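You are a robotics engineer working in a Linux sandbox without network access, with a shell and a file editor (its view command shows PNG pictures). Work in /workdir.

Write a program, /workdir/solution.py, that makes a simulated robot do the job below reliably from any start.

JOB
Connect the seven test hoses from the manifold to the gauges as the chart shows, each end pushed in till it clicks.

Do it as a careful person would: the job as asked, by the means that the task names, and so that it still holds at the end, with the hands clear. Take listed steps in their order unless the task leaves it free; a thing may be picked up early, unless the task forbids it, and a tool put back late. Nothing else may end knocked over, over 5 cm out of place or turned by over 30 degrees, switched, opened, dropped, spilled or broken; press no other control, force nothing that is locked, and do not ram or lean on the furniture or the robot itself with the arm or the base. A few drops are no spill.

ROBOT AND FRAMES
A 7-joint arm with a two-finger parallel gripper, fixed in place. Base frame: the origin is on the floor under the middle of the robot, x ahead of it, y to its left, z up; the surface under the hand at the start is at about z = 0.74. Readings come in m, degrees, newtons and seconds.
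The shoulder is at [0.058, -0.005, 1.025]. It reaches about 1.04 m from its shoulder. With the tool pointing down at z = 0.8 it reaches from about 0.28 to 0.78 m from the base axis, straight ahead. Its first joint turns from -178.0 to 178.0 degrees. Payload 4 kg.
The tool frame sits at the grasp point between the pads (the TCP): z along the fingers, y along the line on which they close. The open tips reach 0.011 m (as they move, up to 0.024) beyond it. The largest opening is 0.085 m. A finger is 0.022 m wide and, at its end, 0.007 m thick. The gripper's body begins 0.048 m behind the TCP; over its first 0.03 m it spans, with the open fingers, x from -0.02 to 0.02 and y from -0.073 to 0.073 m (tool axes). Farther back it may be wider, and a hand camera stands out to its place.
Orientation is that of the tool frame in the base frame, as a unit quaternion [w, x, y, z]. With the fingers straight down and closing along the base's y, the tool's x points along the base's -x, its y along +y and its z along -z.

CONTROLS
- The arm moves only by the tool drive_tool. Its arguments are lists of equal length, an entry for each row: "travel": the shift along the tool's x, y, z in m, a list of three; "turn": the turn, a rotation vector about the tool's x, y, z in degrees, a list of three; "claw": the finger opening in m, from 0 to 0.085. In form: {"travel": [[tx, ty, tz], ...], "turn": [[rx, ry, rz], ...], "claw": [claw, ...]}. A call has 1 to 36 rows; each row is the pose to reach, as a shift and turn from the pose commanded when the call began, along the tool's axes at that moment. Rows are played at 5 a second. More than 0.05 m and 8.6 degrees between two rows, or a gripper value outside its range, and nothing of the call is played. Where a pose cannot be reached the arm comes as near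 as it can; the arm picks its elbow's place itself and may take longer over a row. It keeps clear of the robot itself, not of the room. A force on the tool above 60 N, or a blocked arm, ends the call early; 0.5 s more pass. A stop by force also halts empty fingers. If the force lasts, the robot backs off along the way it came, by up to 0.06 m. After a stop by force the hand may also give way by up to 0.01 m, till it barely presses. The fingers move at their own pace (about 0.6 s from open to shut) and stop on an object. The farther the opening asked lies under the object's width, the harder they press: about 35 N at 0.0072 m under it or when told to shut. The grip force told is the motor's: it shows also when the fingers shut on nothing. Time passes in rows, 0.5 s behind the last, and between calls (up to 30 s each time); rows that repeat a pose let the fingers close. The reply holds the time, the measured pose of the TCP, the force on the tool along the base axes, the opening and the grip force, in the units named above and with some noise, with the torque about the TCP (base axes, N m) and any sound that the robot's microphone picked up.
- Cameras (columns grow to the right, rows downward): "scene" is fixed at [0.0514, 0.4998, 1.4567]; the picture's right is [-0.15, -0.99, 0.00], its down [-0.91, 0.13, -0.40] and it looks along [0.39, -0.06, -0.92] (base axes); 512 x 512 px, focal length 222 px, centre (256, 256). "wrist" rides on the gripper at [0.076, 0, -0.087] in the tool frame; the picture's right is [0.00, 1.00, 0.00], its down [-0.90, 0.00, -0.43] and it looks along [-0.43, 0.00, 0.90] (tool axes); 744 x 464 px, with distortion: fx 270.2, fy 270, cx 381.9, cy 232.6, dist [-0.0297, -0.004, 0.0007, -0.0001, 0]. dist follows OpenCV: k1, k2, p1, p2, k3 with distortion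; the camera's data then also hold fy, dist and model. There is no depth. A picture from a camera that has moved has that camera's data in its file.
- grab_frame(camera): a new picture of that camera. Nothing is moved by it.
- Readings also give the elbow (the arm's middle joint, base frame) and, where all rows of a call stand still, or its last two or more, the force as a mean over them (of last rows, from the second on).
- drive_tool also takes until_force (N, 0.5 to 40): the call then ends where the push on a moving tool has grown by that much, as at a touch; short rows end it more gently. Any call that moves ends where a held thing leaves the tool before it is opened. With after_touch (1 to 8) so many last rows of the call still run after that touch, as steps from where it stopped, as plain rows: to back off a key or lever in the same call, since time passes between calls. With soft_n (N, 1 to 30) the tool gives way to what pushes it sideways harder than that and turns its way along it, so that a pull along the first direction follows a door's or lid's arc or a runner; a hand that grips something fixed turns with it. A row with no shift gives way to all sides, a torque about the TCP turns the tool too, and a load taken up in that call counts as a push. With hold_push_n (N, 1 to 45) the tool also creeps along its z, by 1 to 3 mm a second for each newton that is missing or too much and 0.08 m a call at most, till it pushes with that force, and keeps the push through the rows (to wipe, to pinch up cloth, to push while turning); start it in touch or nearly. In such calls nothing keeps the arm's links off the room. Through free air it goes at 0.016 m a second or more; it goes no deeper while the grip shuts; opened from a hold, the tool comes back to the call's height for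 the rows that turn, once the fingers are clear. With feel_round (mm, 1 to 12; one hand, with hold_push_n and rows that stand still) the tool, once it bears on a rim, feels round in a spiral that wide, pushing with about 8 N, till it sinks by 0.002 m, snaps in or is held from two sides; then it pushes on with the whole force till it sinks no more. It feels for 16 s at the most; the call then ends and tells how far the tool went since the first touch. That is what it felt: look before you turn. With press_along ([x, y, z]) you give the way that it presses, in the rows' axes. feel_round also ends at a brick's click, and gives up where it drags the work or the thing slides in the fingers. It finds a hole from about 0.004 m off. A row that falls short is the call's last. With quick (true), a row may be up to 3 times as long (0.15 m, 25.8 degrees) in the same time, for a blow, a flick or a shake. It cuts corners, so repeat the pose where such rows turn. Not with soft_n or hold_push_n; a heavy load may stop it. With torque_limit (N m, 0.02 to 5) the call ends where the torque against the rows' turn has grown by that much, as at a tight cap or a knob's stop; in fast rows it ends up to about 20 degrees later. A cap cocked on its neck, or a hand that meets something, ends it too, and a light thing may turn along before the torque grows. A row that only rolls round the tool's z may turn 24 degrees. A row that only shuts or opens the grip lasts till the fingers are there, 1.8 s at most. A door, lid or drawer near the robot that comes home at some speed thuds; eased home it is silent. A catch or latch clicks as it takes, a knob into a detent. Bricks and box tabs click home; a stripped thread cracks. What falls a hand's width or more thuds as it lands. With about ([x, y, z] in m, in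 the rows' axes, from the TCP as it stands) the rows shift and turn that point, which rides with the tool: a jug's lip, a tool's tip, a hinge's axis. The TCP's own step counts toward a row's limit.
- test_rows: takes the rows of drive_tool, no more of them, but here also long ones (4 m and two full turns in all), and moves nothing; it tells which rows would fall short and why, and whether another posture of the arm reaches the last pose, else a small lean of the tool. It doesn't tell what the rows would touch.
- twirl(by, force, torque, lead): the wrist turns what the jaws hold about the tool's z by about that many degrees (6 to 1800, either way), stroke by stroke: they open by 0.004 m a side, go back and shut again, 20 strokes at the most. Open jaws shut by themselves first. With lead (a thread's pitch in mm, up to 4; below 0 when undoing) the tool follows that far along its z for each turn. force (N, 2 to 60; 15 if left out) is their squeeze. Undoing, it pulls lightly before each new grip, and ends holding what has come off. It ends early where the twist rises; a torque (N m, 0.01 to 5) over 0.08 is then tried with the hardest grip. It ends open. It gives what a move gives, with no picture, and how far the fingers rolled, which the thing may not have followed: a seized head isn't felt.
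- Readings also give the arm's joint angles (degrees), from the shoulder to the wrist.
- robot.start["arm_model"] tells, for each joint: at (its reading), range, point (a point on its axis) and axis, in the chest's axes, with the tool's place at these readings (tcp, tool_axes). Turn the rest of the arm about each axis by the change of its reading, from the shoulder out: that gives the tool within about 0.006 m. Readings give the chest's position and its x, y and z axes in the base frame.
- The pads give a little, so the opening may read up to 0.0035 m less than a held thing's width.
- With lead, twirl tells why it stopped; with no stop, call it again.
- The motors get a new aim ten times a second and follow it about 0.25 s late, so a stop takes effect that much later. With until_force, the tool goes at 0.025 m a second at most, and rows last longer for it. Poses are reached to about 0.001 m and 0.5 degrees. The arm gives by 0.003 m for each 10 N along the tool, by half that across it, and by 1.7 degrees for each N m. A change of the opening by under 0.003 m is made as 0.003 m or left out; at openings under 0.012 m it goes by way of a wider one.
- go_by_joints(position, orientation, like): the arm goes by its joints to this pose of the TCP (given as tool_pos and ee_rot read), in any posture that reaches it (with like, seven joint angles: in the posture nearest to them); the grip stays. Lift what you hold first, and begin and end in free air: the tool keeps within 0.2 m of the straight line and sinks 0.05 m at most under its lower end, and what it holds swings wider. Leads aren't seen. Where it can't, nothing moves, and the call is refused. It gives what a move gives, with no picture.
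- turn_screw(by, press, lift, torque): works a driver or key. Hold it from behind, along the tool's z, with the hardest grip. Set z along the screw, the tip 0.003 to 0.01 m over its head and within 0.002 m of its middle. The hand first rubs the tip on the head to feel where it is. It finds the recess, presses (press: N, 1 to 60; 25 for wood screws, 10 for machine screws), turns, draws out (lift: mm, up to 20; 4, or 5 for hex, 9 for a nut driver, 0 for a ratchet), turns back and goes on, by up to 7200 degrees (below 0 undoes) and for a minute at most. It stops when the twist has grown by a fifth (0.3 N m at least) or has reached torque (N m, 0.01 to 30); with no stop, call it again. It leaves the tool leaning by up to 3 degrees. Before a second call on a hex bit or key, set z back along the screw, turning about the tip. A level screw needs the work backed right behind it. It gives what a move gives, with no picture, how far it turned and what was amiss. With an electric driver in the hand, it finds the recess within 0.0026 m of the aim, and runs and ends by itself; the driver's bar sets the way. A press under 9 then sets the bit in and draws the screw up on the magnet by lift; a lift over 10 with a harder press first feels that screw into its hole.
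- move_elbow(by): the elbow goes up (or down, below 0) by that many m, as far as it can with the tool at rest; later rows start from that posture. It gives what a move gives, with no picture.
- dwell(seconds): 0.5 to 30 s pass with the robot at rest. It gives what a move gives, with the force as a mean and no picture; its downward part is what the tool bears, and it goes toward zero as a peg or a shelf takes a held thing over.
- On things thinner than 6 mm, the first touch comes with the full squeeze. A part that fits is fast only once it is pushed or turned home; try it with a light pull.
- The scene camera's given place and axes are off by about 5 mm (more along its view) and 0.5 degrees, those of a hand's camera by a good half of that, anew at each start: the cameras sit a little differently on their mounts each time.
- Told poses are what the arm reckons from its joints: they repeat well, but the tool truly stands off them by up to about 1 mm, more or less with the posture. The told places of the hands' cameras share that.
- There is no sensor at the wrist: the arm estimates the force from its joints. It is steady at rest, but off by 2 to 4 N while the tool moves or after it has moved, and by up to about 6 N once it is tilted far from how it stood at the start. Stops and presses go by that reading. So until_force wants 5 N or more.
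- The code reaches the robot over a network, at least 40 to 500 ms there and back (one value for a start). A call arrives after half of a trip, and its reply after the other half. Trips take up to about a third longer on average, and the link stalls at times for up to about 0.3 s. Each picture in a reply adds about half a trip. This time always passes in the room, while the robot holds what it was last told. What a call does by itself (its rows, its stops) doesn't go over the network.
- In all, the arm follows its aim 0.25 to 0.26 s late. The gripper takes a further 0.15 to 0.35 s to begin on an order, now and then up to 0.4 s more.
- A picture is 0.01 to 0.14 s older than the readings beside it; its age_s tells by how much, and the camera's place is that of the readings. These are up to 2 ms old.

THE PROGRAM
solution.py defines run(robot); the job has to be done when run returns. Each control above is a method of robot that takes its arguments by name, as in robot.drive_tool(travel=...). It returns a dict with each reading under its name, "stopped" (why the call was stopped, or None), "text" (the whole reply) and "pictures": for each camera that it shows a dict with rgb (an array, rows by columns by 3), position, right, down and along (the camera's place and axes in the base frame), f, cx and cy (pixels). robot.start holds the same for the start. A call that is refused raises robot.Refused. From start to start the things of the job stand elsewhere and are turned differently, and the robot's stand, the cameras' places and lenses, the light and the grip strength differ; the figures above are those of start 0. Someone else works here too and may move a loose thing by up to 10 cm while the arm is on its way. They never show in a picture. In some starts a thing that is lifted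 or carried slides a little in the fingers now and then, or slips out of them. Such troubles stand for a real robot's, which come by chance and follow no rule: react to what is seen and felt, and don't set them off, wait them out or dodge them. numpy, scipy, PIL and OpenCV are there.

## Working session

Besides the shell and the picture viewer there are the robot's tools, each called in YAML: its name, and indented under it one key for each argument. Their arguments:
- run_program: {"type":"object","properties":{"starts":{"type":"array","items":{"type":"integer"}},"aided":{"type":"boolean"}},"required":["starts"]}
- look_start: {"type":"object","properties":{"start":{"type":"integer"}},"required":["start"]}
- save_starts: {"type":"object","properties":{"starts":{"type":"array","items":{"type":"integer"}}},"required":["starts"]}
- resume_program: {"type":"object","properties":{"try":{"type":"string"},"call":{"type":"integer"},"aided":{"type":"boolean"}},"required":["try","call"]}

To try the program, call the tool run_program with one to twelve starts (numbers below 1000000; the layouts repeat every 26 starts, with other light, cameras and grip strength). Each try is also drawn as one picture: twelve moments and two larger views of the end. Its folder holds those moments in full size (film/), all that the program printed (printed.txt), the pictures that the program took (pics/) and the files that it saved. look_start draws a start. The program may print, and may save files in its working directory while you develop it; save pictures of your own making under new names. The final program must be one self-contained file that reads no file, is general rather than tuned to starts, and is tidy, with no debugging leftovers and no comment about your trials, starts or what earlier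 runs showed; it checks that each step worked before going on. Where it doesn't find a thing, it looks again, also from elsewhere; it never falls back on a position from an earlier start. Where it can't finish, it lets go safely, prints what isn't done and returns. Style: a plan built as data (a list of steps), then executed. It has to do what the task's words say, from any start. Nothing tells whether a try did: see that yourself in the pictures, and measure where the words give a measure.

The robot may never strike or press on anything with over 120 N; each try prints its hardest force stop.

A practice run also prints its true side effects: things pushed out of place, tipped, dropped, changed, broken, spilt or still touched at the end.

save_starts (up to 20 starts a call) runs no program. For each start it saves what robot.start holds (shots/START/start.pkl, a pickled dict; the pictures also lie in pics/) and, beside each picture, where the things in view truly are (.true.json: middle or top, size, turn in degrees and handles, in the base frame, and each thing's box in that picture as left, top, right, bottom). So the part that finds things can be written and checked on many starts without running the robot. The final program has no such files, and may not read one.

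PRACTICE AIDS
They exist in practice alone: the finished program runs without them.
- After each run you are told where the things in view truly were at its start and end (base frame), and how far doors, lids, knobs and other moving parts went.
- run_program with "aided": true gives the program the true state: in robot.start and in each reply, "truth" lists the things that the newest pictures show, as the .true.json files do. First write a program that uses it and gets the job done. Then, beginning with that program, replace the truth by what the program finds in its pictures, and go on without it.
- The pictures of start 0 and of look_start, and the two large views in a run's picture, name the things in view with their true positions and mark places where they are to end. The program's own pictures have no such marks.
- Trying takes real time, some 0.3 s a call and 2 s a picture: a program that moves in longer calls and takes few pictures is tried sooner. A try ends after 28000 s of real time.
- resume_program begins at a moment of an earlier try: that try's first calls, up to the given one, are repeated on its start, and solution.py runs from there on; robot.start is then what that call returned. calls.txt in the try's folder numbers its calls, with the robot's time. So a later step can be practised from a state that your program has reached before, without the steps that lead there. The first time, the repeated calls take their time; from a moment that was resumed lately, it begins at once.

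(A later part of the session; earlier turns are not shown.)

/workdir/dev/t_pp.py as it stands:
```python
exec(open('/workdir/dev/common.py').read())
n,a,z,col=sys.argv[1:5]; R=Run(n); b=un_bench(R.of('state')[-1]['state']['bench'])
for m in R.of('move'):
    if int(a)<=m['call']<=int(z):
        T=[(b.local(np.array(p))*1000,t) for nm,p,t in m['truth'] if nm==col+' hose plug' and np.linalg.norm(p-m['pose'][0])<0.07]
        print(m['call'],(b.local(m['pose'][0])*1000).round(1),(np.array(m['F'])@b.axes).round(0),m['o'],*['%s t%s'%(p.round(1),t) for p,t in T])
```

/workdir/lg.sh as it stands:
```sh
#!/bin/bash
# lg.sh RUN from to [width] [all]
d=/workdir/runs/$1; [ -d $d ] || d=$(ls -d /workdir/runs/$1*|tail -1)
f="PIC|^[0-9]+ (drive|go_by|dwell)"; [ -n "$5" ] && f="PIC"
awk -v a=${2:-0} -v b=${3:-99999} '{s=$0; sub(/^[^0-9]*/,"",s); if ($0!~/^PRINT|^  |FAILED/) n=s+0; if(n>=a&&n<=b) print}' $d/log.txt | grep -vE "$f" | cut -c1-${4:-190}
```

View /workdir/v/m.png

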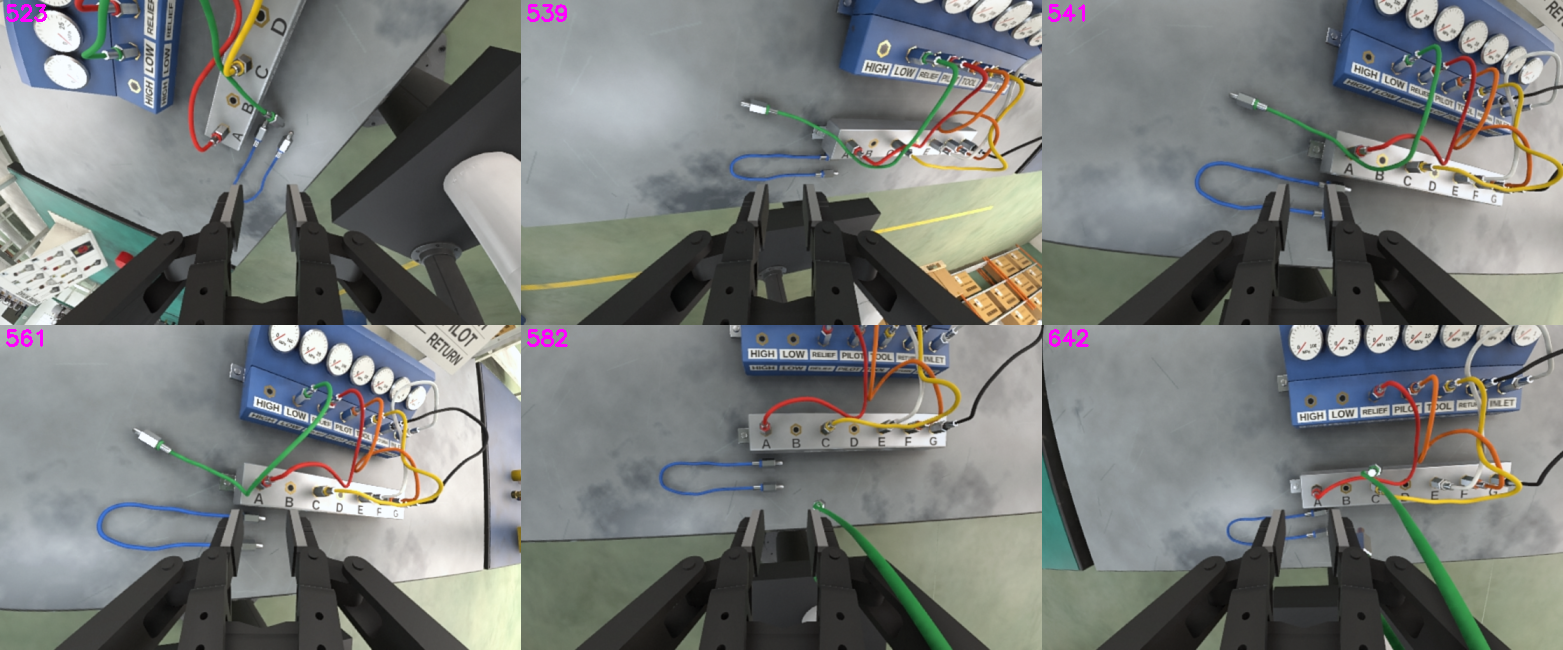

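```bash
cd /workdir; export OMP_NUM_THREADS=1; ./lg.sh 036_start38 30 58 200 | cut -c1-230; python3 dev/t_pp.py 036_start38 42 56 yellow; grep -h "resting_place" runs/03[46]_start*/log.txt | wc -l; for r in runs/03[46]_start*; do awk -v r=$r '/resting_place/{a=$0; getline; if ($0~/\)h \(.*\)h/) print r, a}' $r/log.txt; done | cut -c6-90
```

```text
< 33 survey 48.7s 
     blue r2.98 (-128.0 74.1 9.4) az12 el2 s0.76 | (-122.0 49.2 6.5) az19 el-0 s0.80
     yellow r3.06 (116.0 77.7 6.9) az-154 el-3 s0.77 | (135.1 42.2 6.1) az-151 el0 s0.81
     green r3.01 (-214.5 154.8 6.8) az15 el-3 s0.80 | (-220.7 124.6 8.0) az-20 el7 s0.81
     orange r3.08 (-231.4 20.4 7.0) az11 el-3 s0.82 | (-244.6 64.4 7.8) az14 el0 s0.70
     red r3.14 (209.2 -14.1 6.7) az173 el2 s0.78 | (213.4 25.7 6.2) az174 el1 s0.76
     white r2.79 (199.8 -136.2 7.7) az166 el-2 s0.68 | (209.4 -97.2 7.7) az166 el-2 s0.68
     black r2.16 (245.9 78.8 5.9) az-147 el1 s0.57 | (225.1 113.7 6.8) az-149 el-3 s0.53
< 33 connections 0.0s {'red': ['blue'], 'blue': ['orange'], 'white': ['yellow'], 'black': ['yellow']} yellow black white orange red green blue
===== 33 t=74 find the plugs that came out
< 33 find_pulled_plugs 0.0s {}
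===== 33 t=74 clear the way for the yellow hose
===== 33 t=74 plug in one end of the yellow hose
< 37 locate 4.6s yellow 2 pics r2.82 (135.7 42.8 8.1) az-151 el0 s0.77 | (115.4 76.7 7.6) az-152 el-3 s0.79 T(135.8 41.5 7.0) tilt 90 T(115.2 76.1 7.0) tilt 90
< 37 plug_grasp 0.1s cost 2.6 (115.4 76.7 7.5) az-152 el0 s0.79 tilt -10 roll 0 depth 0.0 claw 23 flip 1
< 37 hose_grasp 2.0s cost 0.6 (202.6 104.8 13.1) az-167 el-8 s0.00 tilt 0 roll 0 depth 6.0 claw 45 flip 1 along 0.27
< 42 pick 0.4s o 0.0152 curl -1.0 [-6.3  0.7 21. ] pitch 100.0 yaw 0.3 0.76 T(135.8 41.5 7.0) tilt 90 tool[ -5.4 -41.3  24.5] T(115.2 77.5 8.0) tilt 90 tool[-5.2  0.2 23.7]
< 42 holds_well 0.0s False
< 42 resting_place 1.3s (300.0 -60.0 7.5) az0 el0 s1.00
> 42 carry (116 78 168) (158 28 -30)h (158 28 35)h (250 28 35)h (240 -80 35)h (65 -60 25)h (65 -60 -20)h (206 -60 157)
!55 go_by 167.1 0 q [41, 25, 0, 107, 19, 40, -15] (95.9 -123.4 153.9) F [1.8, 2.1, -0.8] o 0.0236 0.0  ['heard: thud, thud, thud'] 
42 [107.3  72.7  30.4] [-2.  3.  5.] 0.0152 [135.8  41.5   7. ] t90 [115.2  77.5   8. ] t90
43 [106.7  75.6 188.4] [ 0.  3. -2.] 0.0152 [115.2  77.5 166. ] t94
44 [ 88.9  88.8 345. ] [ 1.  2. -0.] 0.0152 [ 98.2  90.2 323. ] t99
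45 [113.   94.6 429.8] [ 1.  1. -2.] 0.0152 [118.7 100.9 407. ] t120
46 [262.9  44.2 441. ] [-3.  1. -1.] 0.0152 [262.3  52.2 418. ] t133
47 [311.5 -74.9 432.6] [-1.  1. -1.] 0.0148 [312.7 -70.  409. ] t124
48 [153.1 -56.2 406.4] [ 1. -0.  0.] 0.0148 [148.6 -51.8 383. ] t107
49 [156.4 -52.2 351.4] [ 0.  1. -0.] 0.0148 [148.6 -50.4 329. ] t98
50 [216.2 -60.1 175.8] [ 0.  3. -0.] 0.0148 [206.6 -60.3 153. ] t92
51 [310.4 -59.   56.8] [-3.  3.  2.] 0.0148 [301.3 -58.7  34. ] t92
52 [309.6 -58.8  31.3] [-1.  0.  1.] 0.0148 [300.6 -59.4   9. ] t92
53 [309.5 -58.9  31.2] [-1.  0.  0.] 0.0239 [303.4 -58.   13. ] t67
54 [310.2 -60.   90.2] [-1.  3. -0.] 0.0239 [304.2 -58.7  68. ] t73
55 [  95.9 -123.4  153.9] [-0.  3. -1.] 0.0236
176
034_start10 < 179 resting_place 1.3s (240.0 120.0 7.5) az150 el0 s1.00
034_start10 < 298 resting_place 1.2s (270.0 150.0 7.5) az135 el0 s1.00
034_start10 < 531 resting_place 1.2s (240.0 120.0 7.5) az150 el0 s1.00
034_start10 < 863 resting_place 1.4s (-210.0 180.0 7.5) az60 el0 s1.00
034_start13 < 597 resting_place 1.2s (-240.0 210.0 7.5) az60 el0 s1.00
034_start16 < 605 resting_place 1.2s (-420.0 -60.0 7.5) az-150 el0 s1.00
034_start17 < 541 resting_place 1.2s (390.0 30.0 7.5) az-15 el0 s1.00
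034_start17 < 898 resting_place 1.2s (360.0 30.0 7.5) az-45 el0 s1.00
034_start17 < 1033 resting_place 1.3s (240.0 -60.0 7.5) az-150 el0 s1.00
034_start17 < 1231 resting_place 1.3s (420.0 150.0 7.5) az45 el0 s1.00
034_start19 < 242 resting_place 1.3s (240.0 210.0 7.5) az120 el0 s1.00
034_start19 < 404 resting_place 1.3s (240.0 210.0 7.5) az120 el0 s1.00
034_start19 < 1026 resting_place 1.4s (240.0 210.0 7.5) az120 el0 s1.00
034_start24 < 212 resting_place 1.1s (270.0 -60.0 7.5) az-180 el0 s1.00
034_start24 < 462 resting_place 1.1s (360.0 -60.0 7.5) az0 el0 s1.00
034_start24 < 558 resting_place 1.3s (240.0 210.0 7.5) az105 el0 s1.00
034_start24 < 801 resting_place 0.8s (420.0 -60.0 7.5) az-30 el0 s1.00
034_start24 < 929 resting_place 1.0s (240.0 210.0 7.5) az105 el0 s1.00
034_start25 < 521 resting_place 1.4s (240.0 120.0 7.5) az150 el0 s1.00
034_start25 < 622 resting_place 1.5s (240.0 120.0 7.5) az150 el0 s1.00
034_start3 < 284 resting_place 1.1s (270.0 90.0 7.5) az165 el0 s1.00
034_start3 < 544 resting_place 1.3s (-420.0 -30.0 7.5) az-150 el0 s1.00
034_start3 < 781 resting_place 1.2s (-240.0 210.0 7.5) az75 el0 s1.00
034_start4 < 43 resting_place 1.3s (270.0 180.0 7.5) az135 el0 s1.00
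034_start4 < 63 resting_place 1.2s (240.0 150.0 7.5) az150 el0 s1.00
034_start4 < 292 resting_place 1.2s (240.0 150.0 7.5) az150 el0 s1.00
034_start4 < 635 resting_place 1.2s (240.0 120.0 7.5) az150 el0 s1.00
034_start4 < 648 resting_place 1.3s (420.0 -30.0 7.5) az-30 el0 s1.00
034_start6 < 264 resting_place 0.9s (390.0 -30.0 7.5) az-30 el0 s1.00
034_start6 < 286 resting_place 1.1s (360.0 -60.0 7.5) az0 el0 s1.00
034_start6 < 410 resting_place 1.1s (420.0 -60.0 7.5) az-30 el0 s1.00
034_start7 < 235 resting_place 1.4s (240.0 180.0 7.5) az135 el0 s1.00
034_start7 < 367 resting_place 1.2s (-420.0 150.0 7.5) az135 el0 s1.00
034_start7 < 589 resting_place 1.3s (240.0 150.0 7.5) az135 el0 s1.00
036_start28 < 430 resting_place 1.7s (-270.0 90.0 7.5) az30 el0 s1.00
036_start28 < 747 resting_place 1.4s (270.0 210.0 7.5) az135 el0 s1.00
036_start28 < 769 resting_place 1.7s (360.0 90.0 7.5) az-30 el0 s1.00
036_start28 < 841 resting_place 1.4s (360.0 60.0 7.5) az-15 el0 s1.00
036_start28 < 868 resting_place 1.4s (360.0 -90.0 7.5) az-90 el0 s1.00
036_start28 < 1094 resting_place 1.4s (240.0 120.0 7.5) az150 el0 s1.00
036_start28 < 1115 resting_place 1.4s (360.0 120.0 7.5) az-15 el0 s1.00
036_start31 < 123 resting_place 1.5s (270.0 210.0 7.5) az105 el0 s1.00
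036_start31 < 591 resting_place 1.4s (-270.0 -30.0 7.5) az-105 el0 s1.00
036_start34 < 135 resting_place 1.4s (240.0 150.0 7.5) az135 el0 s1.00
036_start35 < 418 resting_place 1.3s (270.0 150.0 7.5) az135 el0 s1.00
036_start35 < 626 resting_place 1.3s (-270.0 60.0 7.5) az15 el0 s1.00
036_start35 < 744 resting_place 1.3s (-240.0 210.0 7.5) az75 el0 s1.00
036_start37 < 207 resting_place 1.2s (390.0 60.0 7.5) az30 el0 s1.00
036_start37 < 219 resting_place 1.3s (420.0 60.0 7.5) az30 el0 s1.00
036_start37 < 231 resting_place 1.2s (390.0 -60.0 7.5) az-30 el0 s1.00
036_start37 < 338 resting_place 1.2s (420.0 -90.0 7.5) az-30 el0 s1.00
036_start37 < 350 resting_place 1.2s (360.0 -30.0 7.5) az-45 el0 s1.00
036_start37 < 494 resting_place 1.5s (360.0 -0.0 7.5) az-30 el0 s1.00
036_start37 < 638 resting_place 1.2s (420.0 120.0 7.5) az30 el0 s1.00
036_start37 < 942 resting_place 1.2s (420.0 120.0 7.5) az30 el0 s1.00
036_start38 < 42 resting_place 1.3s (300.0 -60.0 7.5) az0 el0 s1.00
036_start38 < 820 resting_place 1.0s (-300.0 -60.0 7.5) az-180 el0 s1.00
036_start38 < 839 resting_place 1.1s (-270.0 -30.0 7.5) az0 el0 s1.00
036_start38 < 1339 resting_place 1.1s (-300.0 -60.0 7.5) az-180 el0 s1.00
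036_start41 < 163 resting_place 1.1s (420.0 0.0 7.5) az15 el0 s1.00
036_start41 < 312 resting_place 1.1s (420.0 0.0 7.5) az15 el0 s1.00
036_start41 < 425 resting_place 1.3s (240.0 210.0 7.5) az105 el0 s1.00
036_start41 < 437 resting_place 1.3s (240.0 210.0 7.5) az105 el0 s1.00
036_start41 < 693 resting_place 1.2s (390.0 -0.0 7.5) az15 el0 s1.00
036_start41 < 818 resting_place 1.1s (-420.0 120.0 7.5) az150 el0 s1.00
036_start43 < 397 resting_place 1.3s (390.0 -30.0 7.5) az-60 el0 s1.00
036_start43 < 502 resting_place 1.4s (240.0 180.0 7.5) az135 el0 s1.00
036_start43 < 809 resting_place 1.4s (300.0 60.0 7.5) az-135 el0 s1.00
036_start43 < 896 resting_place 1.4s (300.0 0.0 7.5) az-135 el0 s1.00
036_start43 < 911 resting_place 1.3s (390.0 30.0 7.5) az15 el0 s1.00
036_start43 < 930 resting_place 1.3s (390.0 210.0 7.5) az105 el0 s1.00
036_start43 < 1063 resting_place 1.2s (210.0 -60.0 7.5) az-150 el0 s1.00
036_start44 < 42 resting_place 1.5s (420.0 -60.0 7.5) az-30 el0 s1.00
036_start44 < 182 resting_place 1.1s (420.0 -60.0 7.5) az-30 el0 s1.00
036_start44 < 390 resting_place 1.5s (-240.0 210.0 7.5) az75 el0 s1.00
036_start45 < 235 resting_place 1.5s (270.0 150.0 7.5) az135 el0 s1.00
036_start45 < 348 resting_place 1.4s (420.0 150.0 7.5) az30 el0 s1.00
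036_start46 < 1480 resting_place 1.3s (-390.0 -30.0 7.5) az-90 el0 s1.00
036_start49 < 335 resting_place 1.3s (420.0 90.0 7.5) az30 el0 s1.00
036_start49 < 354 resting_place 1.2s (420.0 -90.0 7.5) az-45 el0 s1.00
036_start49 < 949 resting_place 1.3s (420.0 -60.0 7.5) az-30 el0 s1.00
```

```bash
cd /workdir && wc -l src/* && cat src/a_base.py src/b_arm.py
```

```text
   131 src/a_base.py
   214 src/b_arm.py
    86 src/c_picture.py
   116 src/d_bench.py
   262 src/e1_hose.py
    52 src/e2_grasp.py
   138 src/f_room.py
   128 src/g_motion.py
   186 src/h_finder.py
   370 src/i_hands.py
   280 src/j_plugger.py
   150 src/k_job.py
  2113 total
"""Connect the seven test hoses from the manifold to the gauges as the chart shows.

The bench frame has its origin on the table under the manifold's middle port,
x along the ports from A to G, y toward the gauges and z up.
"""
from collections import namedtuple
from contextlib import suppress
from functools import partial
from itertools import product

import cv2
import numpy as np
from scipy import ndimage, optimize, spatial
from scipy.spatial.transform import Rotation

TABLE = 0.74
PORT_HEIGHT = 0.042
PORT_PITCH = 0.045
GAUGE_ROW = 0.13
TABLE_EDGE = -0.165
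HOSE_LENGTH = 0.336
SWING_ROWS = 5  # a hanging hose swings to and fro once in so many rows
MAST = np.array([-0.053, 0.177, 1.52])
HUES = {"red": 3, "orange": 28, "yellow": 71, "green": 142, "blue": 245}

# The chart: for each hose, its manifold port and its gauge.
CHART = {"red": ("A", "RELIEF"), "blue": ("B", "HIGH"), "yellow": ("C", "TOOL"), "green": ("D", "LOW"),
         "white": ("E", "INLET"), "orange": ("F", "PILOT"), "black": ("G", "RETURN")}
PORTS = [*"ABCDEFG", "HIGH", "LOW", "RELIEF", "PILOT", "TOOL", "RETURN", "INLET"]
ENDS = {colour: [PORTS.index(name) for name in names] for colour, names in CHART.items()}

UP = np.array([0.0, 0.0, 1.0])
Pose = namedtuple("Pose", "p R")
Plug = namedtuple("Plug", "centre way score")
Hose = namedtuple("Hose", "points seen plugs")


class Setback(Exception):
    """A step did not work out and may be tried again."""


class Shortfall(Setback):
    """The arm could not follow its rows."""


# ---------------------------------------------------------------- geometry

def unit(v):
    v = np.asarray(v, float)
    return v / np.maximum(np.linalg.norm(v, axis=-1, keepdims=True), 1e-12)


def dot(a, b):
    return (a * b).sum(-1)


def heading(angle):
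    """Level unit vectors for angles in radians."""
    return np.stack([np.cos(angle), np.sin(angle), np.zeros_like(angle)], -1)


def at_height(points, height):
    """Points moved up or down to a height over the table."""
    return points * [1, 1, 0] + (TABLE + height) * UP


def turn(axis, degrees):
    return Rotation.from_rotvec(np.radians(degrees) * unit(axis)).as_matrix()


def frame(z, x):
    """Axes (as columns) with the given z, and x as near as can be to the given one."""
    z = unit(z)
    x = unit(x - z * dot(x, z)[..., None])
    return np.stack([x, np.cross(z, x), np.broadcast_to(z, x.shape)], -1)


def shifted(pose, by):
    return Pose(pose.p + by, pose.R)


def between(a, b, step=0.04, degrees=8.0):
    """Poses from a (left out) to b, no farther apart than the given step and turn."""
    w = Rotation.from_matrix(a.R.T @ b.R).as_rotvec()
    n = int(np.ceil(max(np.linalg.norm(b.p - a.p) / step, np.degrees(np.linalg.norm(w)) / degrees, 0.5)))
    return [Pose(a.p + (b.p - a.p) * k / n, a.R @ Rotation.from_rotvec(w * k / n).as_matrix())
            for k in range(1, n + 1)]


def through(start, poses, step=0.04, degrees=8.0):
    rows = []
    for pose in poses:
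        rows += between(rows[-1] if rows else start, pose, step, degrees)
    return rows


def pick_out(poses, k):
    return Pose(poses.p[k], poses.R[k])


def stacked(poses):
    return Pose(np.array([pose.p for pose in poses]), np.array([pose.R for pose in poses]))


def combinations(*choices):
    """Every combination of the choices, as one flat array for each."""
    return [values.ravel() for values in np.meshgrid(*choices)]


def over(value, limit):
    return np.maximum(value - limit, 0)


def curve(start, out, end, back):
    """Points on a smooth curve that leaves start by out and arrives at end against back."""
    t = np.linspace(0, 1, 60)[:, None]
    return (1 - t) ** 3 * start + 3 * t * (1 - t) * ((1 - t) * (start + out) + t * (end + back)) + t ** 3 * end


def read_pose(reply):
    w, x, y, z = reply["ee_rot"]
    return Pose(np.array(reply["tool_pos"], float), Rotation.from_quat([x, y, z, w]).as_matrix())


def lattice(centre, ex, ey, half_x, half_y, step):
    """A grid of points in a plane, as rows along ey and columns along ex."""
    nx, ny = round(half_x / step), round(half_y / step)
    ys, xs = np.mgrid[-ny:ny + 1, -nx:nx + 1] * step
    return centre + xs[..., None] * ex + ys[..., None] * ey


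# ---------------------------------------------------------------- the arm

class Kinematics:
    """The arm's joints, for many postures at once."""

    def __init__(self, start):
        model = start["arm_model"]
        axes, origin = np.array(start["chest axes"]).T, np.array(start["chest position"])
        self.zero = np.radians(model["at"])
        self.limit = np.radians(model["range"])
        self.points = np.array(model["point"]) @ axes.T + origin
        self.axes = unit(np.array(model["axis"]) @ axes.T)
        self.tool = Pose(axes @ model["tcp"] + origin, axes @ np.array(model["tool_axes"]).T)

    def forward(self, q):
        R, t = np.broadcast_to(np.eye(3), (len(q), 3, 3)), np.zeros((len(q), 3))
        points, axes = [], []
        for i, (point, axis) in enumerate(zip(self.points, self.axes)):
            points.append(R @ point + t)
            axes.append(R @ axis)
            R = R @ Rotation.from_rotvec((q[:, i, None] - self.zero[i]) * axis).as_matrix()
            t = points[-1] - R @ point
        return R @ self.tool.p + t, R @ self.tool.R, np.stack(points, 1), np.stack(axes, 1)

    def mast_gap(self, q):
        """How far the arm's links stay from the mast on the pedestal and from its head."""
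        tcp, _, points, _ = self.forward(q)
        corners = [points[:, 1], points[:, 3], points[:, 5], tcp]
        links = np.concatenate([np.linspace(a, b, 12) for a, b in zip(corners, corners[1:])])
        pole = np.linalg.norm((links - MAST)[..., :2], axis=-1) - 0.09
        return np.minimum(pole, np.linalg.norm(links - MAST - [0.04, 0, 0], axis=-1) - 0.125).min(0)

    def solve(self, p, R, margin=4.0):
        """Elbow-up postures for tool poses, and whether they reach them within the limits.

        Toward the mast, the elbow swivels so that the arm reaches around it.
        """
        wrist = p - 0.31 * R[:, :, 2] - self.points[0]
        q = np.tile([0.0, 0.6, 0.0, 1.4, 0.0, 1.0, 0.0], (len(p), 1))
        bearing = np.arctan2(wrist[:, 1], wrist[:, 0])
        swivel = -np.clip(2 * (bearing - np.radians(80)), 0, np.radians(85))
        q[:, 0], q[:, 2] = bearing + swivel / 2, swivel
        axes = self.forward(q)[3]
        tool_z, forearm = R[:, :, 2], -axes[:, 4]
        hinge = unit(np.cross(forearm, tool_z))
        q[:, 4] = np.arctan2(dot(np.cross(axes[:, 5], hinge), axes[:, 4]), dot(axes[:, 5], hinge))
        q[:, 5] = np.arccos(np.clip(dot(forearm, tool_z), -1, 1))
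        _, now, _, axes = self.forward(q)
        q[:, 6] = np.arctan2(dot(np.cross(now[:, :, 0], R[:, :, 0]), axes[:, 6]), dot(now[:, :, 0], R[:, :, 0]))
        low, high = (self.limit + np.radians([margin, -margin])).T
        low[3] = np.radians(12 + margin)
        for k in range(24):
            q = np.clip(q, low, high)
            tcp, now, points, axes = self.forward(q)
            error = np.hstack([p - tcp, 0.3 * Rotation.from_matrix(R @ now.transpose(0, 2, 1)).as_rotvec()])
            if k == 23:
                break
            J = np.concatenate([np.cross(axes, tcp[:, None] - points), 0.3 * axes], 2)
            drift = np.zeros_like(q)
            drift[:, 2] = 0.3 * (swivel - q[:, 2]) * (k < 14)
            for _ in range(2):
                rest = error - np.einsum("nj,njk->nk", drift, J)
                gram = J.transpose(0, 2, 1) @ J + 2e-4 * np.eye(6)
                step = drift + (J @ np.linalg.solve(gram, rest[..., None]))[..., 0]
                free = ~(((q <= low) & (step < 0)) | ((q >= high) & (step > 0)))
                J, drift = J * free[..., None], drift * free
            q = q + step * np.minimum(1, 0.4 / np.maximum(abs(step).max(1, keepdims=True), 1e-9))
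        return q, (np.linalg.norm(error, axis=1) < 0.002) & (abs(q[:, 2] - swivel) < np.radians(50)) & (self.mast_gap(q) > 0)


class Arm:
    """Moves the tool through poses given in the base frame and takes pictures."""

    def __init__(self, robot):
        self.robot = robot
        self.joints = Kinematics(robot.start)
        self.reply = robot.start
        self.aim = read_pose(robot.start)
        self.claw = 0.085
        self.clicks = self.pops = 0
        self.mount = np.zeros(6)
        self.balance = np.ones(3, np.float32)
        self.eyes = []
        self._note_eye(Picture(robot.start["pictures"]["wrist"]))

    @property
    def pose(self):
        return read_pose(self.reply)

    @property
    def posture(self):
        return np.radians(self.reply["joint angles"])

    @property
    def force(self):
        return np.array(self.reply.get("mean force", self.reply["wrist_force"]))

    @property
    def opening(self):
        return self.reply["opening"]

    def _listen(self, reply):
        sounds = " ".join(line for line in reply["text"].splitlines() if line.startswith("heard"))
        self.clicks += "snap" in sounds or "click" in sounds
        self.pops += sounds.count("pop")
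        if "pop" in sounds:
            self.aim = self.pose
            raise Setback("a plug was pulled out of its port")

    def _note(self, reply):
        self.reply = reply
        self._listen(reply)

    def _note_eye(self, picture):
        """Keep the hand camera's told pose in the tool frame, as a median over the pictures."""
        tool = self.pose
        self.eyes.append(np.c_[tool.R.T @ picture.told.R, tool.R.T @ (picture.told.p - tool.p)])
        eye = np.median(self.eyes, 0)
        self.eye = Pose(eye[:, 3], Rotation.from_matrix(eye[:, :3]).as_matrix())

    def _drive(self, rows, force=None):
        """Play rows, perhaps only till the hand meets a force. Tells whether it did."""
        start, guard = self.aim, {"until_force": force} if force else {}
        self._note(self.robot.drive_tool(
            travel=[(start.R.T @ (row.p - start.p)).tolist() for row in rows],
            turn=[Rotation.from_matrix(start.R.T @ row.R).as_rotvec(degrees=True).tolist() for row in rows],
            claw=[self.claw] * len(rows), **guard))
        stopped, short = self.reply["stopped"] or "", "out of reach" in self.reply["text"]
        self.aim = self.pose if stopped or short else rows[-1]
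        if short:
            raise Shortfall("the hand fell short")
        if stopped and "as was asked" not in stopped:
            raise Setback("the hand was stopped")
        return bool(stopped)

    def move(self, *poses, claw=None, step=0.03, degrees=7.0, rest=0):
        """Go straight through the poses."""
        if claw is not None:
            self.claw = float(claw)
        rows = through(self.aim, poses or [self.aim], step, degrees)
        rows += rows[-1:] * rest
        for first in range(0, len(rows), 20):
            self._drive(rows[first:first + 20])

    def feel(self, shift, force, step):
        """Go straight by a shift, or till the hand meets something. Tells whether it did."""
        start = self.aim
        met = self._drive(between(start, shifted(start, shift), max(step, np.linalg.norm(shift) / 30)), force)
        if met:
            self.aim = shifted(start, unit(shift) * dot(self.pose.p - start.p, unit(shift)))
        return met

    def _joint_way(self, pose, posture, shares):
        """Poses at shares of the way on which the joints turn evenly to the posture of a pose."""
        shares = np.r_[0, shares, 1][:, None]
        p, R = self.joints.forward(self.posture + shares * (posture - self.posture))[:2]
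        blend = np.hstack([1 - shares, shares])
        errors = Rotation.from_matrix([self.aim.R @ R[0].T, pose.R @ R[-1].T]).as_rotvec()
        p, R = p + blend @ [self.aim.p - p[0], pose.p - p[-1]], Rotation.from_rotvec(blend @ errors).as_matrix() @ R
        return [Pose(*row) for row in zip(p, R)][1:-1]

    def glide(self, pose, posture, force=None):
        """Go to a pose as the joints would, so gently that a hanging hose is not set swinging.

        With a force, the hand turns back where it is held back by about that much. Tells whether it did.
        """
        steps = len(through(self.aim, self._joint_way(pose, posture, [0.25, 0.5, 0.75, 1]), 0.035, 6.5))
        if steps > 22:
            return (self.glide(*self._joint_way(pose, posture, [0.5]), (self.posture + posture) / 2, force)
                    or self.glide(pose, posture, force))
        start, speeds = self.aim, np.convolve(np.ones(steps), np.convolve(*np.ones((2, 1 if force else SWING_ROWS))))
        rows = through(start, self._joint_way(pose, posture, np.cumsum(speeds) / speeds.sum()), 0.048, 8.3)
        try:
            held_back = self._drive(rows, force) or bool(force and np.linalg.norm(self.force) > 0.75 * force)
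        except Shortfall:
            self.swing(pose, posture)
            return False
        if held_back:
            reached = np.argmin([np.linalg.norm(row.p - self.aim.p) + 0.1 * np.linalg.norm(row.R - self.aim.R) for row in rows])
            self.move(*rows[:reached][::-1], start, step=0.048, degrees=8.3)
        return held_back

    def swing(self, pose, posture):
        """Go to a pose in free air by the joints."""
        x, y, z, w = Rotation.from_matrix(pose.R).as_quat()
        try:
            self._note(self.robot.go_by_joints(position=pose.p.tolist(), orientation=[w, x, y, z],
                                               like=np.degrees(posture).tolist()))
        except self.robot.Refused:
            if min(pose.p[2], self.aim.p[2]) < TABLE + 0.14:
                raise Setback("the arm found no way to a pose") from None
            self.move(pose)
        self.aim = pose
        if self.reply["stopped"] or np.linalg.norm(self.pose.p - pose.p) > 0.005:
            self.aim = self.pose
            raise Setback("the arm was stopped on its way")

    def wait(self, seconds):
        self._note(self.robot.dwell(seconds=seconds))

    def look(self, camera="wrist"):
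        reply = self.robot.grab_frame(camera=camera)
        self._listen(reply)
        picture = Picture(reply["pictures"][camera])
        if camera == "wrist":
            self._note_eye(picture)
            axes = picture.told.R @ self.eye.R.T
            picture.tool = Pose(picture.told.p - axes @ self.eye.p, axes)
            picture.rgb *= self.balance
            picture.remount(self.mount)
            picture.hide_fingers(self.opening)
        return picture
```

```bash
cd /workdir && cat src/g_motion.py src/f_room.py
```

```text
# ---------------------------------------------------------------- moving about the bench

SNAG = 11  # a pull (N) that tells of a hose being caught, well short of drawing a plug out


def tilted(facing, tilt, roll=0.0):
    """Tool axes with x toward facing, the fingers tipped that way by tilt and sideways by roll (radians)."""
    tilt, roll = np.asarray(tilt)[..., None], np.asarray(roll)[..., None]
    down = np.sin(roll) * np.cross(UP, facing) - np.cos(roll) * UP
    return frame(np.sin(tilt) * facing + np.cos(tilt) * down, facing)


class Mover:
    """Chooses poses and ways for the hand that the arm can reach and that are clear of the room."""

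    def __init__(self, arm):
        self.arm, self.room = arm, None
        self.random = np.random.default_rng(0)
        arm.move(claw=READY)
        self.sight = arm.look()

    def postures(self, poses):
        """Postures for tool poses, with a cost that is infinite out of reach and high near a limit."""
        q, reached = self.arm.joints.solve(poses.p, poses.R)
        _, _, swivel, elbow, twist, wrist, roll = abs(np.degrees(q)).T
        strain = (over(30, wrist) + over(wrist, 103) + over(30, elbow) + over(elbow, 130) + over(roll, 160)
                  + over(swivel, 15) / 5 + over(twist, 130)) / 15
        return q, np.where(reached, strain, np.inf)

    def inward(self, place):
        return unit((self.arm.joints.points[0] - place) * [1, 1, 0])

    def travel(self, goal, carried=None):
        """Go to a pose by the joints, by way of raised poses where the direct way is not clear."""
        arm, hoses = self.arm, self.room.others(carried)
        ends = [shifted(pose, rise * UP + over(rise, 0.1) * self.inward(pose.p) * (self.reach(pose) > 0.62))
                for pose in (arm.pose, goal) for rise in ((0.0, 0.04, 0.08, 0.13) if carried else (0.0, 0.06, 0.13, 0.22))]
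        q, strain = self.postures(stacked(ends))
        q[0], strain[0] = arm.posture, 0
        routes = [list(dict.fromkeys([0, out, 4 + back, 4])) for out in range(4) for back in range(4)]
        best = (-np.inf, None)
        for route in sorted(routes, key=lambda stops: (len(stops), sum(k % 4 for k in stops))):
            if np.isfinite(strain[route]).all():
                path = np.vstack([np.linspace(q[a], q[b], 25) for a, b in zip(route, route[1:])])
                solid, *soft = self.room.gaps(Pose(*arm.joints.forward(path)[:2]), arm.opening, hoses)
                soft = np.min(soft, 0)
                margin = min(solid.min() - min(0.03, 0.8 * solid[0], 0.8 * solid[-1]),
                             0.1 * (soft.min() - min(0.025, soft[0] - 0.003, soft[-1] - 0.003)), 0)
                best = max(best, (margin, route), key=lambda option: option[0])
                if margin == 0:
                    break
        if best[0] < -0.005:
            raise Setback("there is no clear way to a pose")
        for k in best[1][1:]:
            arm.swing(ends[k], q[k])

    def open_pose(self, shift, spread, chance, count=80):
        """A pose about a shift away, with its posture, to which the way is clear of solids."""
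        arm, random, size = self.arm, self.random, np.linspace(0, 1, count)[:, None]
        stray = spread * size * (random.normal(0, 1, (count, 3)) + self.inward(arm.aim.p) * (not chance))
        veer = 0.35 * size * random.normal(0, 1, (count, 3))
        way = [Pose(arm.aim.p + share * (shift + stray), Rotation.from_rotvec(share * veer).as_matrix() @ arm.aim.R)
               for share in np.linspace(0, 1, 7)]
        solid = np.array([self.room.gaps(poses, arm.opening, [])[0] for poses in way])
        q, strain = self.postures(way[-1])
        cost = (strain + size[:, 0] + chance * random.random(count) + 50 * over(self.reach(way[-1]), 0.71)
                + 2000 * over(min(solid[0, 0], 0.004), solid.min(0)) + 0.3 * abs(q - arm.posture).max(1))
        if not np.isfinite(cost.min()):
            raise Setback("there is no way for the hand to get clear")
        return pick_out(way[-1], cost.argmin()), q[cost.argmin()]

    def rise(self, height):
        """Take the empty hand up to a height over the table. Where a hose has caught on it, it feels for another way."""
        arm = self.arm
        for _ in range(8):
            lift = TABLE + height - arm.aim.p[2]
            if lift < 0.01 or not arm.glide(*self.open_pose(lift * UP, 0.2 * lift, 0), SNAG):
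                return
            arm.glide(*self.open_pose(-0.04 * unit(arm.aim.R[:, 2] * [1, 1, 0]), 0.05, 20), SNAG)
        raise Setback("the hand is caught in a hose")

    def step_aside(self, degrees):
        """Take the hand to where it started, and from there round the robot by an angle."""
        start, about = read_pose(self.arm.robot.start), turn(UP, degrees)
        pose = Pose(about @ start.p, about @ start.R)
        self.arm.swing(pose, self.postures(stacked([pose]))[0][0])

    def reach(self, poses):
        """How far the wrist is from the shoulder."""
        return np.linalg.norm(poses.p - 0.31 * poses.R[..., 2] - self.arm.joints.points[1], axis=-1)

    def view(self, spot, region, facing=None, tilt=0.175, leeway=0.03, count=500):
        """Take a picture of a region's points with the hand camera as near as can be to a spot."""
        arm, random = self.arm, self.random
        facing = arm.pose.R[:, 0] if facing is None else facing
        veer = random.normal(0, 1, count) * random.choice([0.1, 0.5, 1.5], count)
        axes = tilted(heading(np.arctan2(facing[1], facing[0]) + veer), tilt + random.uniform(-0.525, 0.525, count),
                      random.normal(0, 0.25, count))
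        inward = self.inward(spot)
        beyond = over(np.linalg.norm(spot - arm.joints.points[0]), 0.72)
        stray = random.normal(0, leeway, (count, 3)) + random.exponential(leeway, (count, 1)) * (inward + UP / 2)
        stray = 2 * random.random((count, 1)) ** 2 * stray + random.uniform(0, 1.5 * beyond, (count, 1)) * inward
        poses = Pose(spot + stray - axes @ arm.eye.p, axes)
        local = (region - poses.p[:, None]) @ axes
        uv = self.sight.project(self.sight.tool.p + local @ self.sight.tool.R.T)
        hidden = 1 - np.mean([self.sight.shows(uv + [0, down]) for down in (-20, 0, 20)], (0, 2))
        solid, *soft = self.room.gaps(poses, READY, self.room.others(None))
        cost = (8 * hidden + np.linalg.norm(stray, axis=1) / leeway / 2 + abs(veer) + 2 * (1 + axes[:, 2, 2])
                + np.linalg.norm(uv.mean(1) - self.sight.centre + [0, 90], axis=1) / 300)
        cost[(solid < 0.025) | (np.min(soft, 0) < 0.025) | (self.reach(poses) > 0.72)] = np.inf
        order = np.argsort(cost)[:200]
        q, strain = self.postures(pick_out(poses, order))
        cost = cost[order] + strain + 0.3 * abs(q - arm.posture).max(1)
        for k in np.argsort(cost)[:4]:
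            if np.isfinite(cost[k]):
                try:
                    self.travel(pick_out(poses, order[k]))
                    return arm.look()
                except Setback:
                    continue
        return None

    def views(self, spots, region, facing=None):
        """Pictures from those of the spots that can be reached."""
        pictures = [self.view(spot, region, facing) for spot in spots]
        return [picture for picture in pictures if picture]


# ---------------------------------------------------------------- clearance

FINGER = [(x, y, z, 0) for x in (-11, 0, 11) for y in (0, 7) for z in (24, 14)] + [
    (x * side, y, z, radius) for side in (-1, 1)
    for x, y, z, radius in ((4, 7, 2, 8), (4, 7, -13, 8), (6, 20, -28, 12), (6, 8, -40, 13), (6, 34, -55, 14))]
BODY = [(0, -25, -70, 22), (0, 0, -70, 22), (0, 25, -70, 22), (85, -10, -95, 22), (85, 10, -95, 22),
        (55, 0, -100, 18), (55, -25, -150, 27), (55, 25, -150, 27), (-42, 0, -98, 25)] + [
    (0, 0, z, 46) for z in range(-115, -340, -40)]
JAW = np.array([(0, 0, 0.003), (0, 0, -0.015), (0, 0, -0.033)])


def hand_balls(opening):
    """Centres (tool frame) and radii of balls that make up the hand."""
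    fingers = [(x, side * (y + 500 * opening), z, radius) for x, y, z, radius in FINGER for side in (-1, 1)]
    balls = np.array(fingers + BODY) / 1000
    return balls[:, :3], balls[:, 3]


def outside(*beyond):
    """Signed distance from a box, given how far points lie beyond it along each axis."""
    beyond = np.stack(np.broadcast_arrays(*beyond))
    return np.linalg.norm(np.maximum(beyond, 0), axis=0) + np.minimum(beyond.max(0), 0)


def hose_gap(points, hoses):
    """Distance from hoses and their loose plugs."""
    gap = np.full(points.shape[:-1], 0.1)
    plugs = [plug.centre + along * plug.way for hose in hoses for plug in hose.plugs
             for along in (-0.017, -0.007, 0.002, 0.009, 0.018)]
    for cloud, radius in (([point for hose in hoses for point in hose.points], 0.0025), (plugs, 0.008)):
        if cloud:
            gap = np.minimum(gap, spatial.cKDTree(cloud).query(points, distance_upper_bound=0.11)[0] - radius)
    return gap


def without(hose, handle):
    """A hose less the plug or stretch that is to be taken."""
    along = (hose.points - handle.centre) @ handle.way
    beside = np.linalg.norm(hose.points - handle.centre - along[:, None] * handle.way, axis=1)
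    return Hose(hose.points[(abs(along) > 0.045) | (beside > 0.004 + 0.25 * abs(along))], None,
                [plug for plug in hose.plugs if np.linalg.norm(plug.centre - handle.centre) > 0.008])


def guessed(points):
    """A hose that is believed to run through points, but has not been seen there."""
    return Hose(points, np.zeros(len(points)), [])


def arch(ferrule, other):
    return guessed(curve(ferrule, 0.17 * UP, other, 0.17 * UP))


def trailing(ferrule, end):
    return guessed(curve(ferrule, 0.09 * UP, end, 0.3 * (ferrule - end)))


def outline(hose):
    """The points of a hose and its plugs, and how well each showed."""
    plugs = [plug.centre + along * plug.way for plug in hose.plugs for along in np.arange(-0.018, 0.025, 0.006)]
    return np.vstack([hose.points, *plugs]), np.r_[hose.seen, np.full(len(plugs), 0.5)]


def crossings(upper, lower):
    """How many more times one hose passes over another than under it."""
    (a, a_seen), (b, b_seen) = outline(upper), outline(lower)
    apart = np.linalg.norm((a[:, None] - b)[..., :2], axis=-1)
    places, count = ndimage.label(apart < 0.0075, np.ones((3, 3)))
    total = 0
    for i, j in ndimage.minimum_position(apart, places, range(1, count + 1)):
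        if apart[i, j] < 0.0043:
            here, there = slice(max(i - 1, 0), i + 2), slice(max(j - 1, 0), j + 2)
            total += np.sign(125 * (a[here, 2].mean() - b[there, 2].mean()) + a_seen[here].min() - b_seen[there].min())
    return total


class Room:
    """What is known to be on the bench, and how far the hand stays from it."""

    def __init__(self, bench):
        self.bench = bench
        self.hoses = {}
        self.seated = {}
        self.bends = {}
        self.misses = []

    def anchors(self, colour):
        return [port for port, owner in self.seated.items() if owner == colour]

    def unseat(self, port):
        """Note that a port has lost its plug, which is to be looked for there."""
        colour = self.seated.pop(port, None)
        for anchor in self.anchors(colour):
            self.hoses[colour] = trailing(self.ferrule(anchor), self.bench.ports[port])

    def seated_plug(self, port):
        return Plug(self.bench.ports[port] + 0.013 * UP, -UP, 1.0)

    def ferrule(self, port):
        return self.bench.ports[port] + 0.038 * UP

    def others(self, colour):
        return [hose for name, hose in self.hoses.items() if name != colour]

    def hindering(self, colour):
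        """The loose hoses that lie on this one, or where it is to go."""
        route = np.linspace(*self.bench.ports[ENDS[colour]], 20)
        own = self.hoses.get(colour)
        return [name for name, hose in self.hoses.items() if name != colour and not self.anchors(name)
                and (own and hose.plugs and crossings(hose, own) > 0
                     or np.linalg.norm((outline(hose)[0][:, None] - route)[..., :2], axis=-1).min() < 0.035)]

    def solid_gap(self, points):
        """Distance from the table, the fixtures, the seated plugs and the space left to the chart."""
        x, y, z = np.moveaxis(self.bench.local(points), -1, 0)
        ends = abs(x) - 0.162
        gaps = [z, outside(ends, abs(y + 0.002) - 0.027, z - PORT_HEIGHT),
                outside(ends, abs(y - 0.1775) - 0.0775, z - PORT_HEIGHT),
                np.maximum(outside(ends, abs(y - 0.2085) - 0.0465, z - 0.105),
                           0.81 * (z - PORT_HEIGHT) - 0.59 * (y - 0.162) - 0.012),
                outside(ends - 0.023, np.minimum(abs(y + 0.002), abs(y - 0.178)) - 0.012, z - 0.01),
                outside(abs(x) - 0.42, 0.89 * (0.27 + 0.5 * over(z, 0.08) - y), z - 0.36)]
        for u, v, _ in self.bench.local(self.bench.ports[list(self.seated)]):
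            away = np.hypot(x - u, y - v)
            gaps += [outside(away - 0.0087, z - 0.064), outside(away - 0.0045, z - 0.08)]
        return np.min(gaps, 0)

    def gaps(self, poses, opening, hoses):
        """For tool poses, the hand's least distance from solids, and that of its fingers and its body from hoses.

        The jaw between the fingers counts with them, since a hose can be trapped there.
        """
        centres, radii = hand_balls(opening)
        points, jaw = (poses.p[:, None] + local @ poses.R.transpose(0, 2, 1) for local in (centres, JAW))
        soft, tips = hose_gap(points, hoses) - radii, centres[:, 2] > 0
        fingers = np.minimum(soft[:, tips].min(1), hose_gap(jaw, hoses).min(1) - 0.007)
        return (self.solid_gap(points) - radii).min(1), fingers, soft[:, ~tips].min(1)
```

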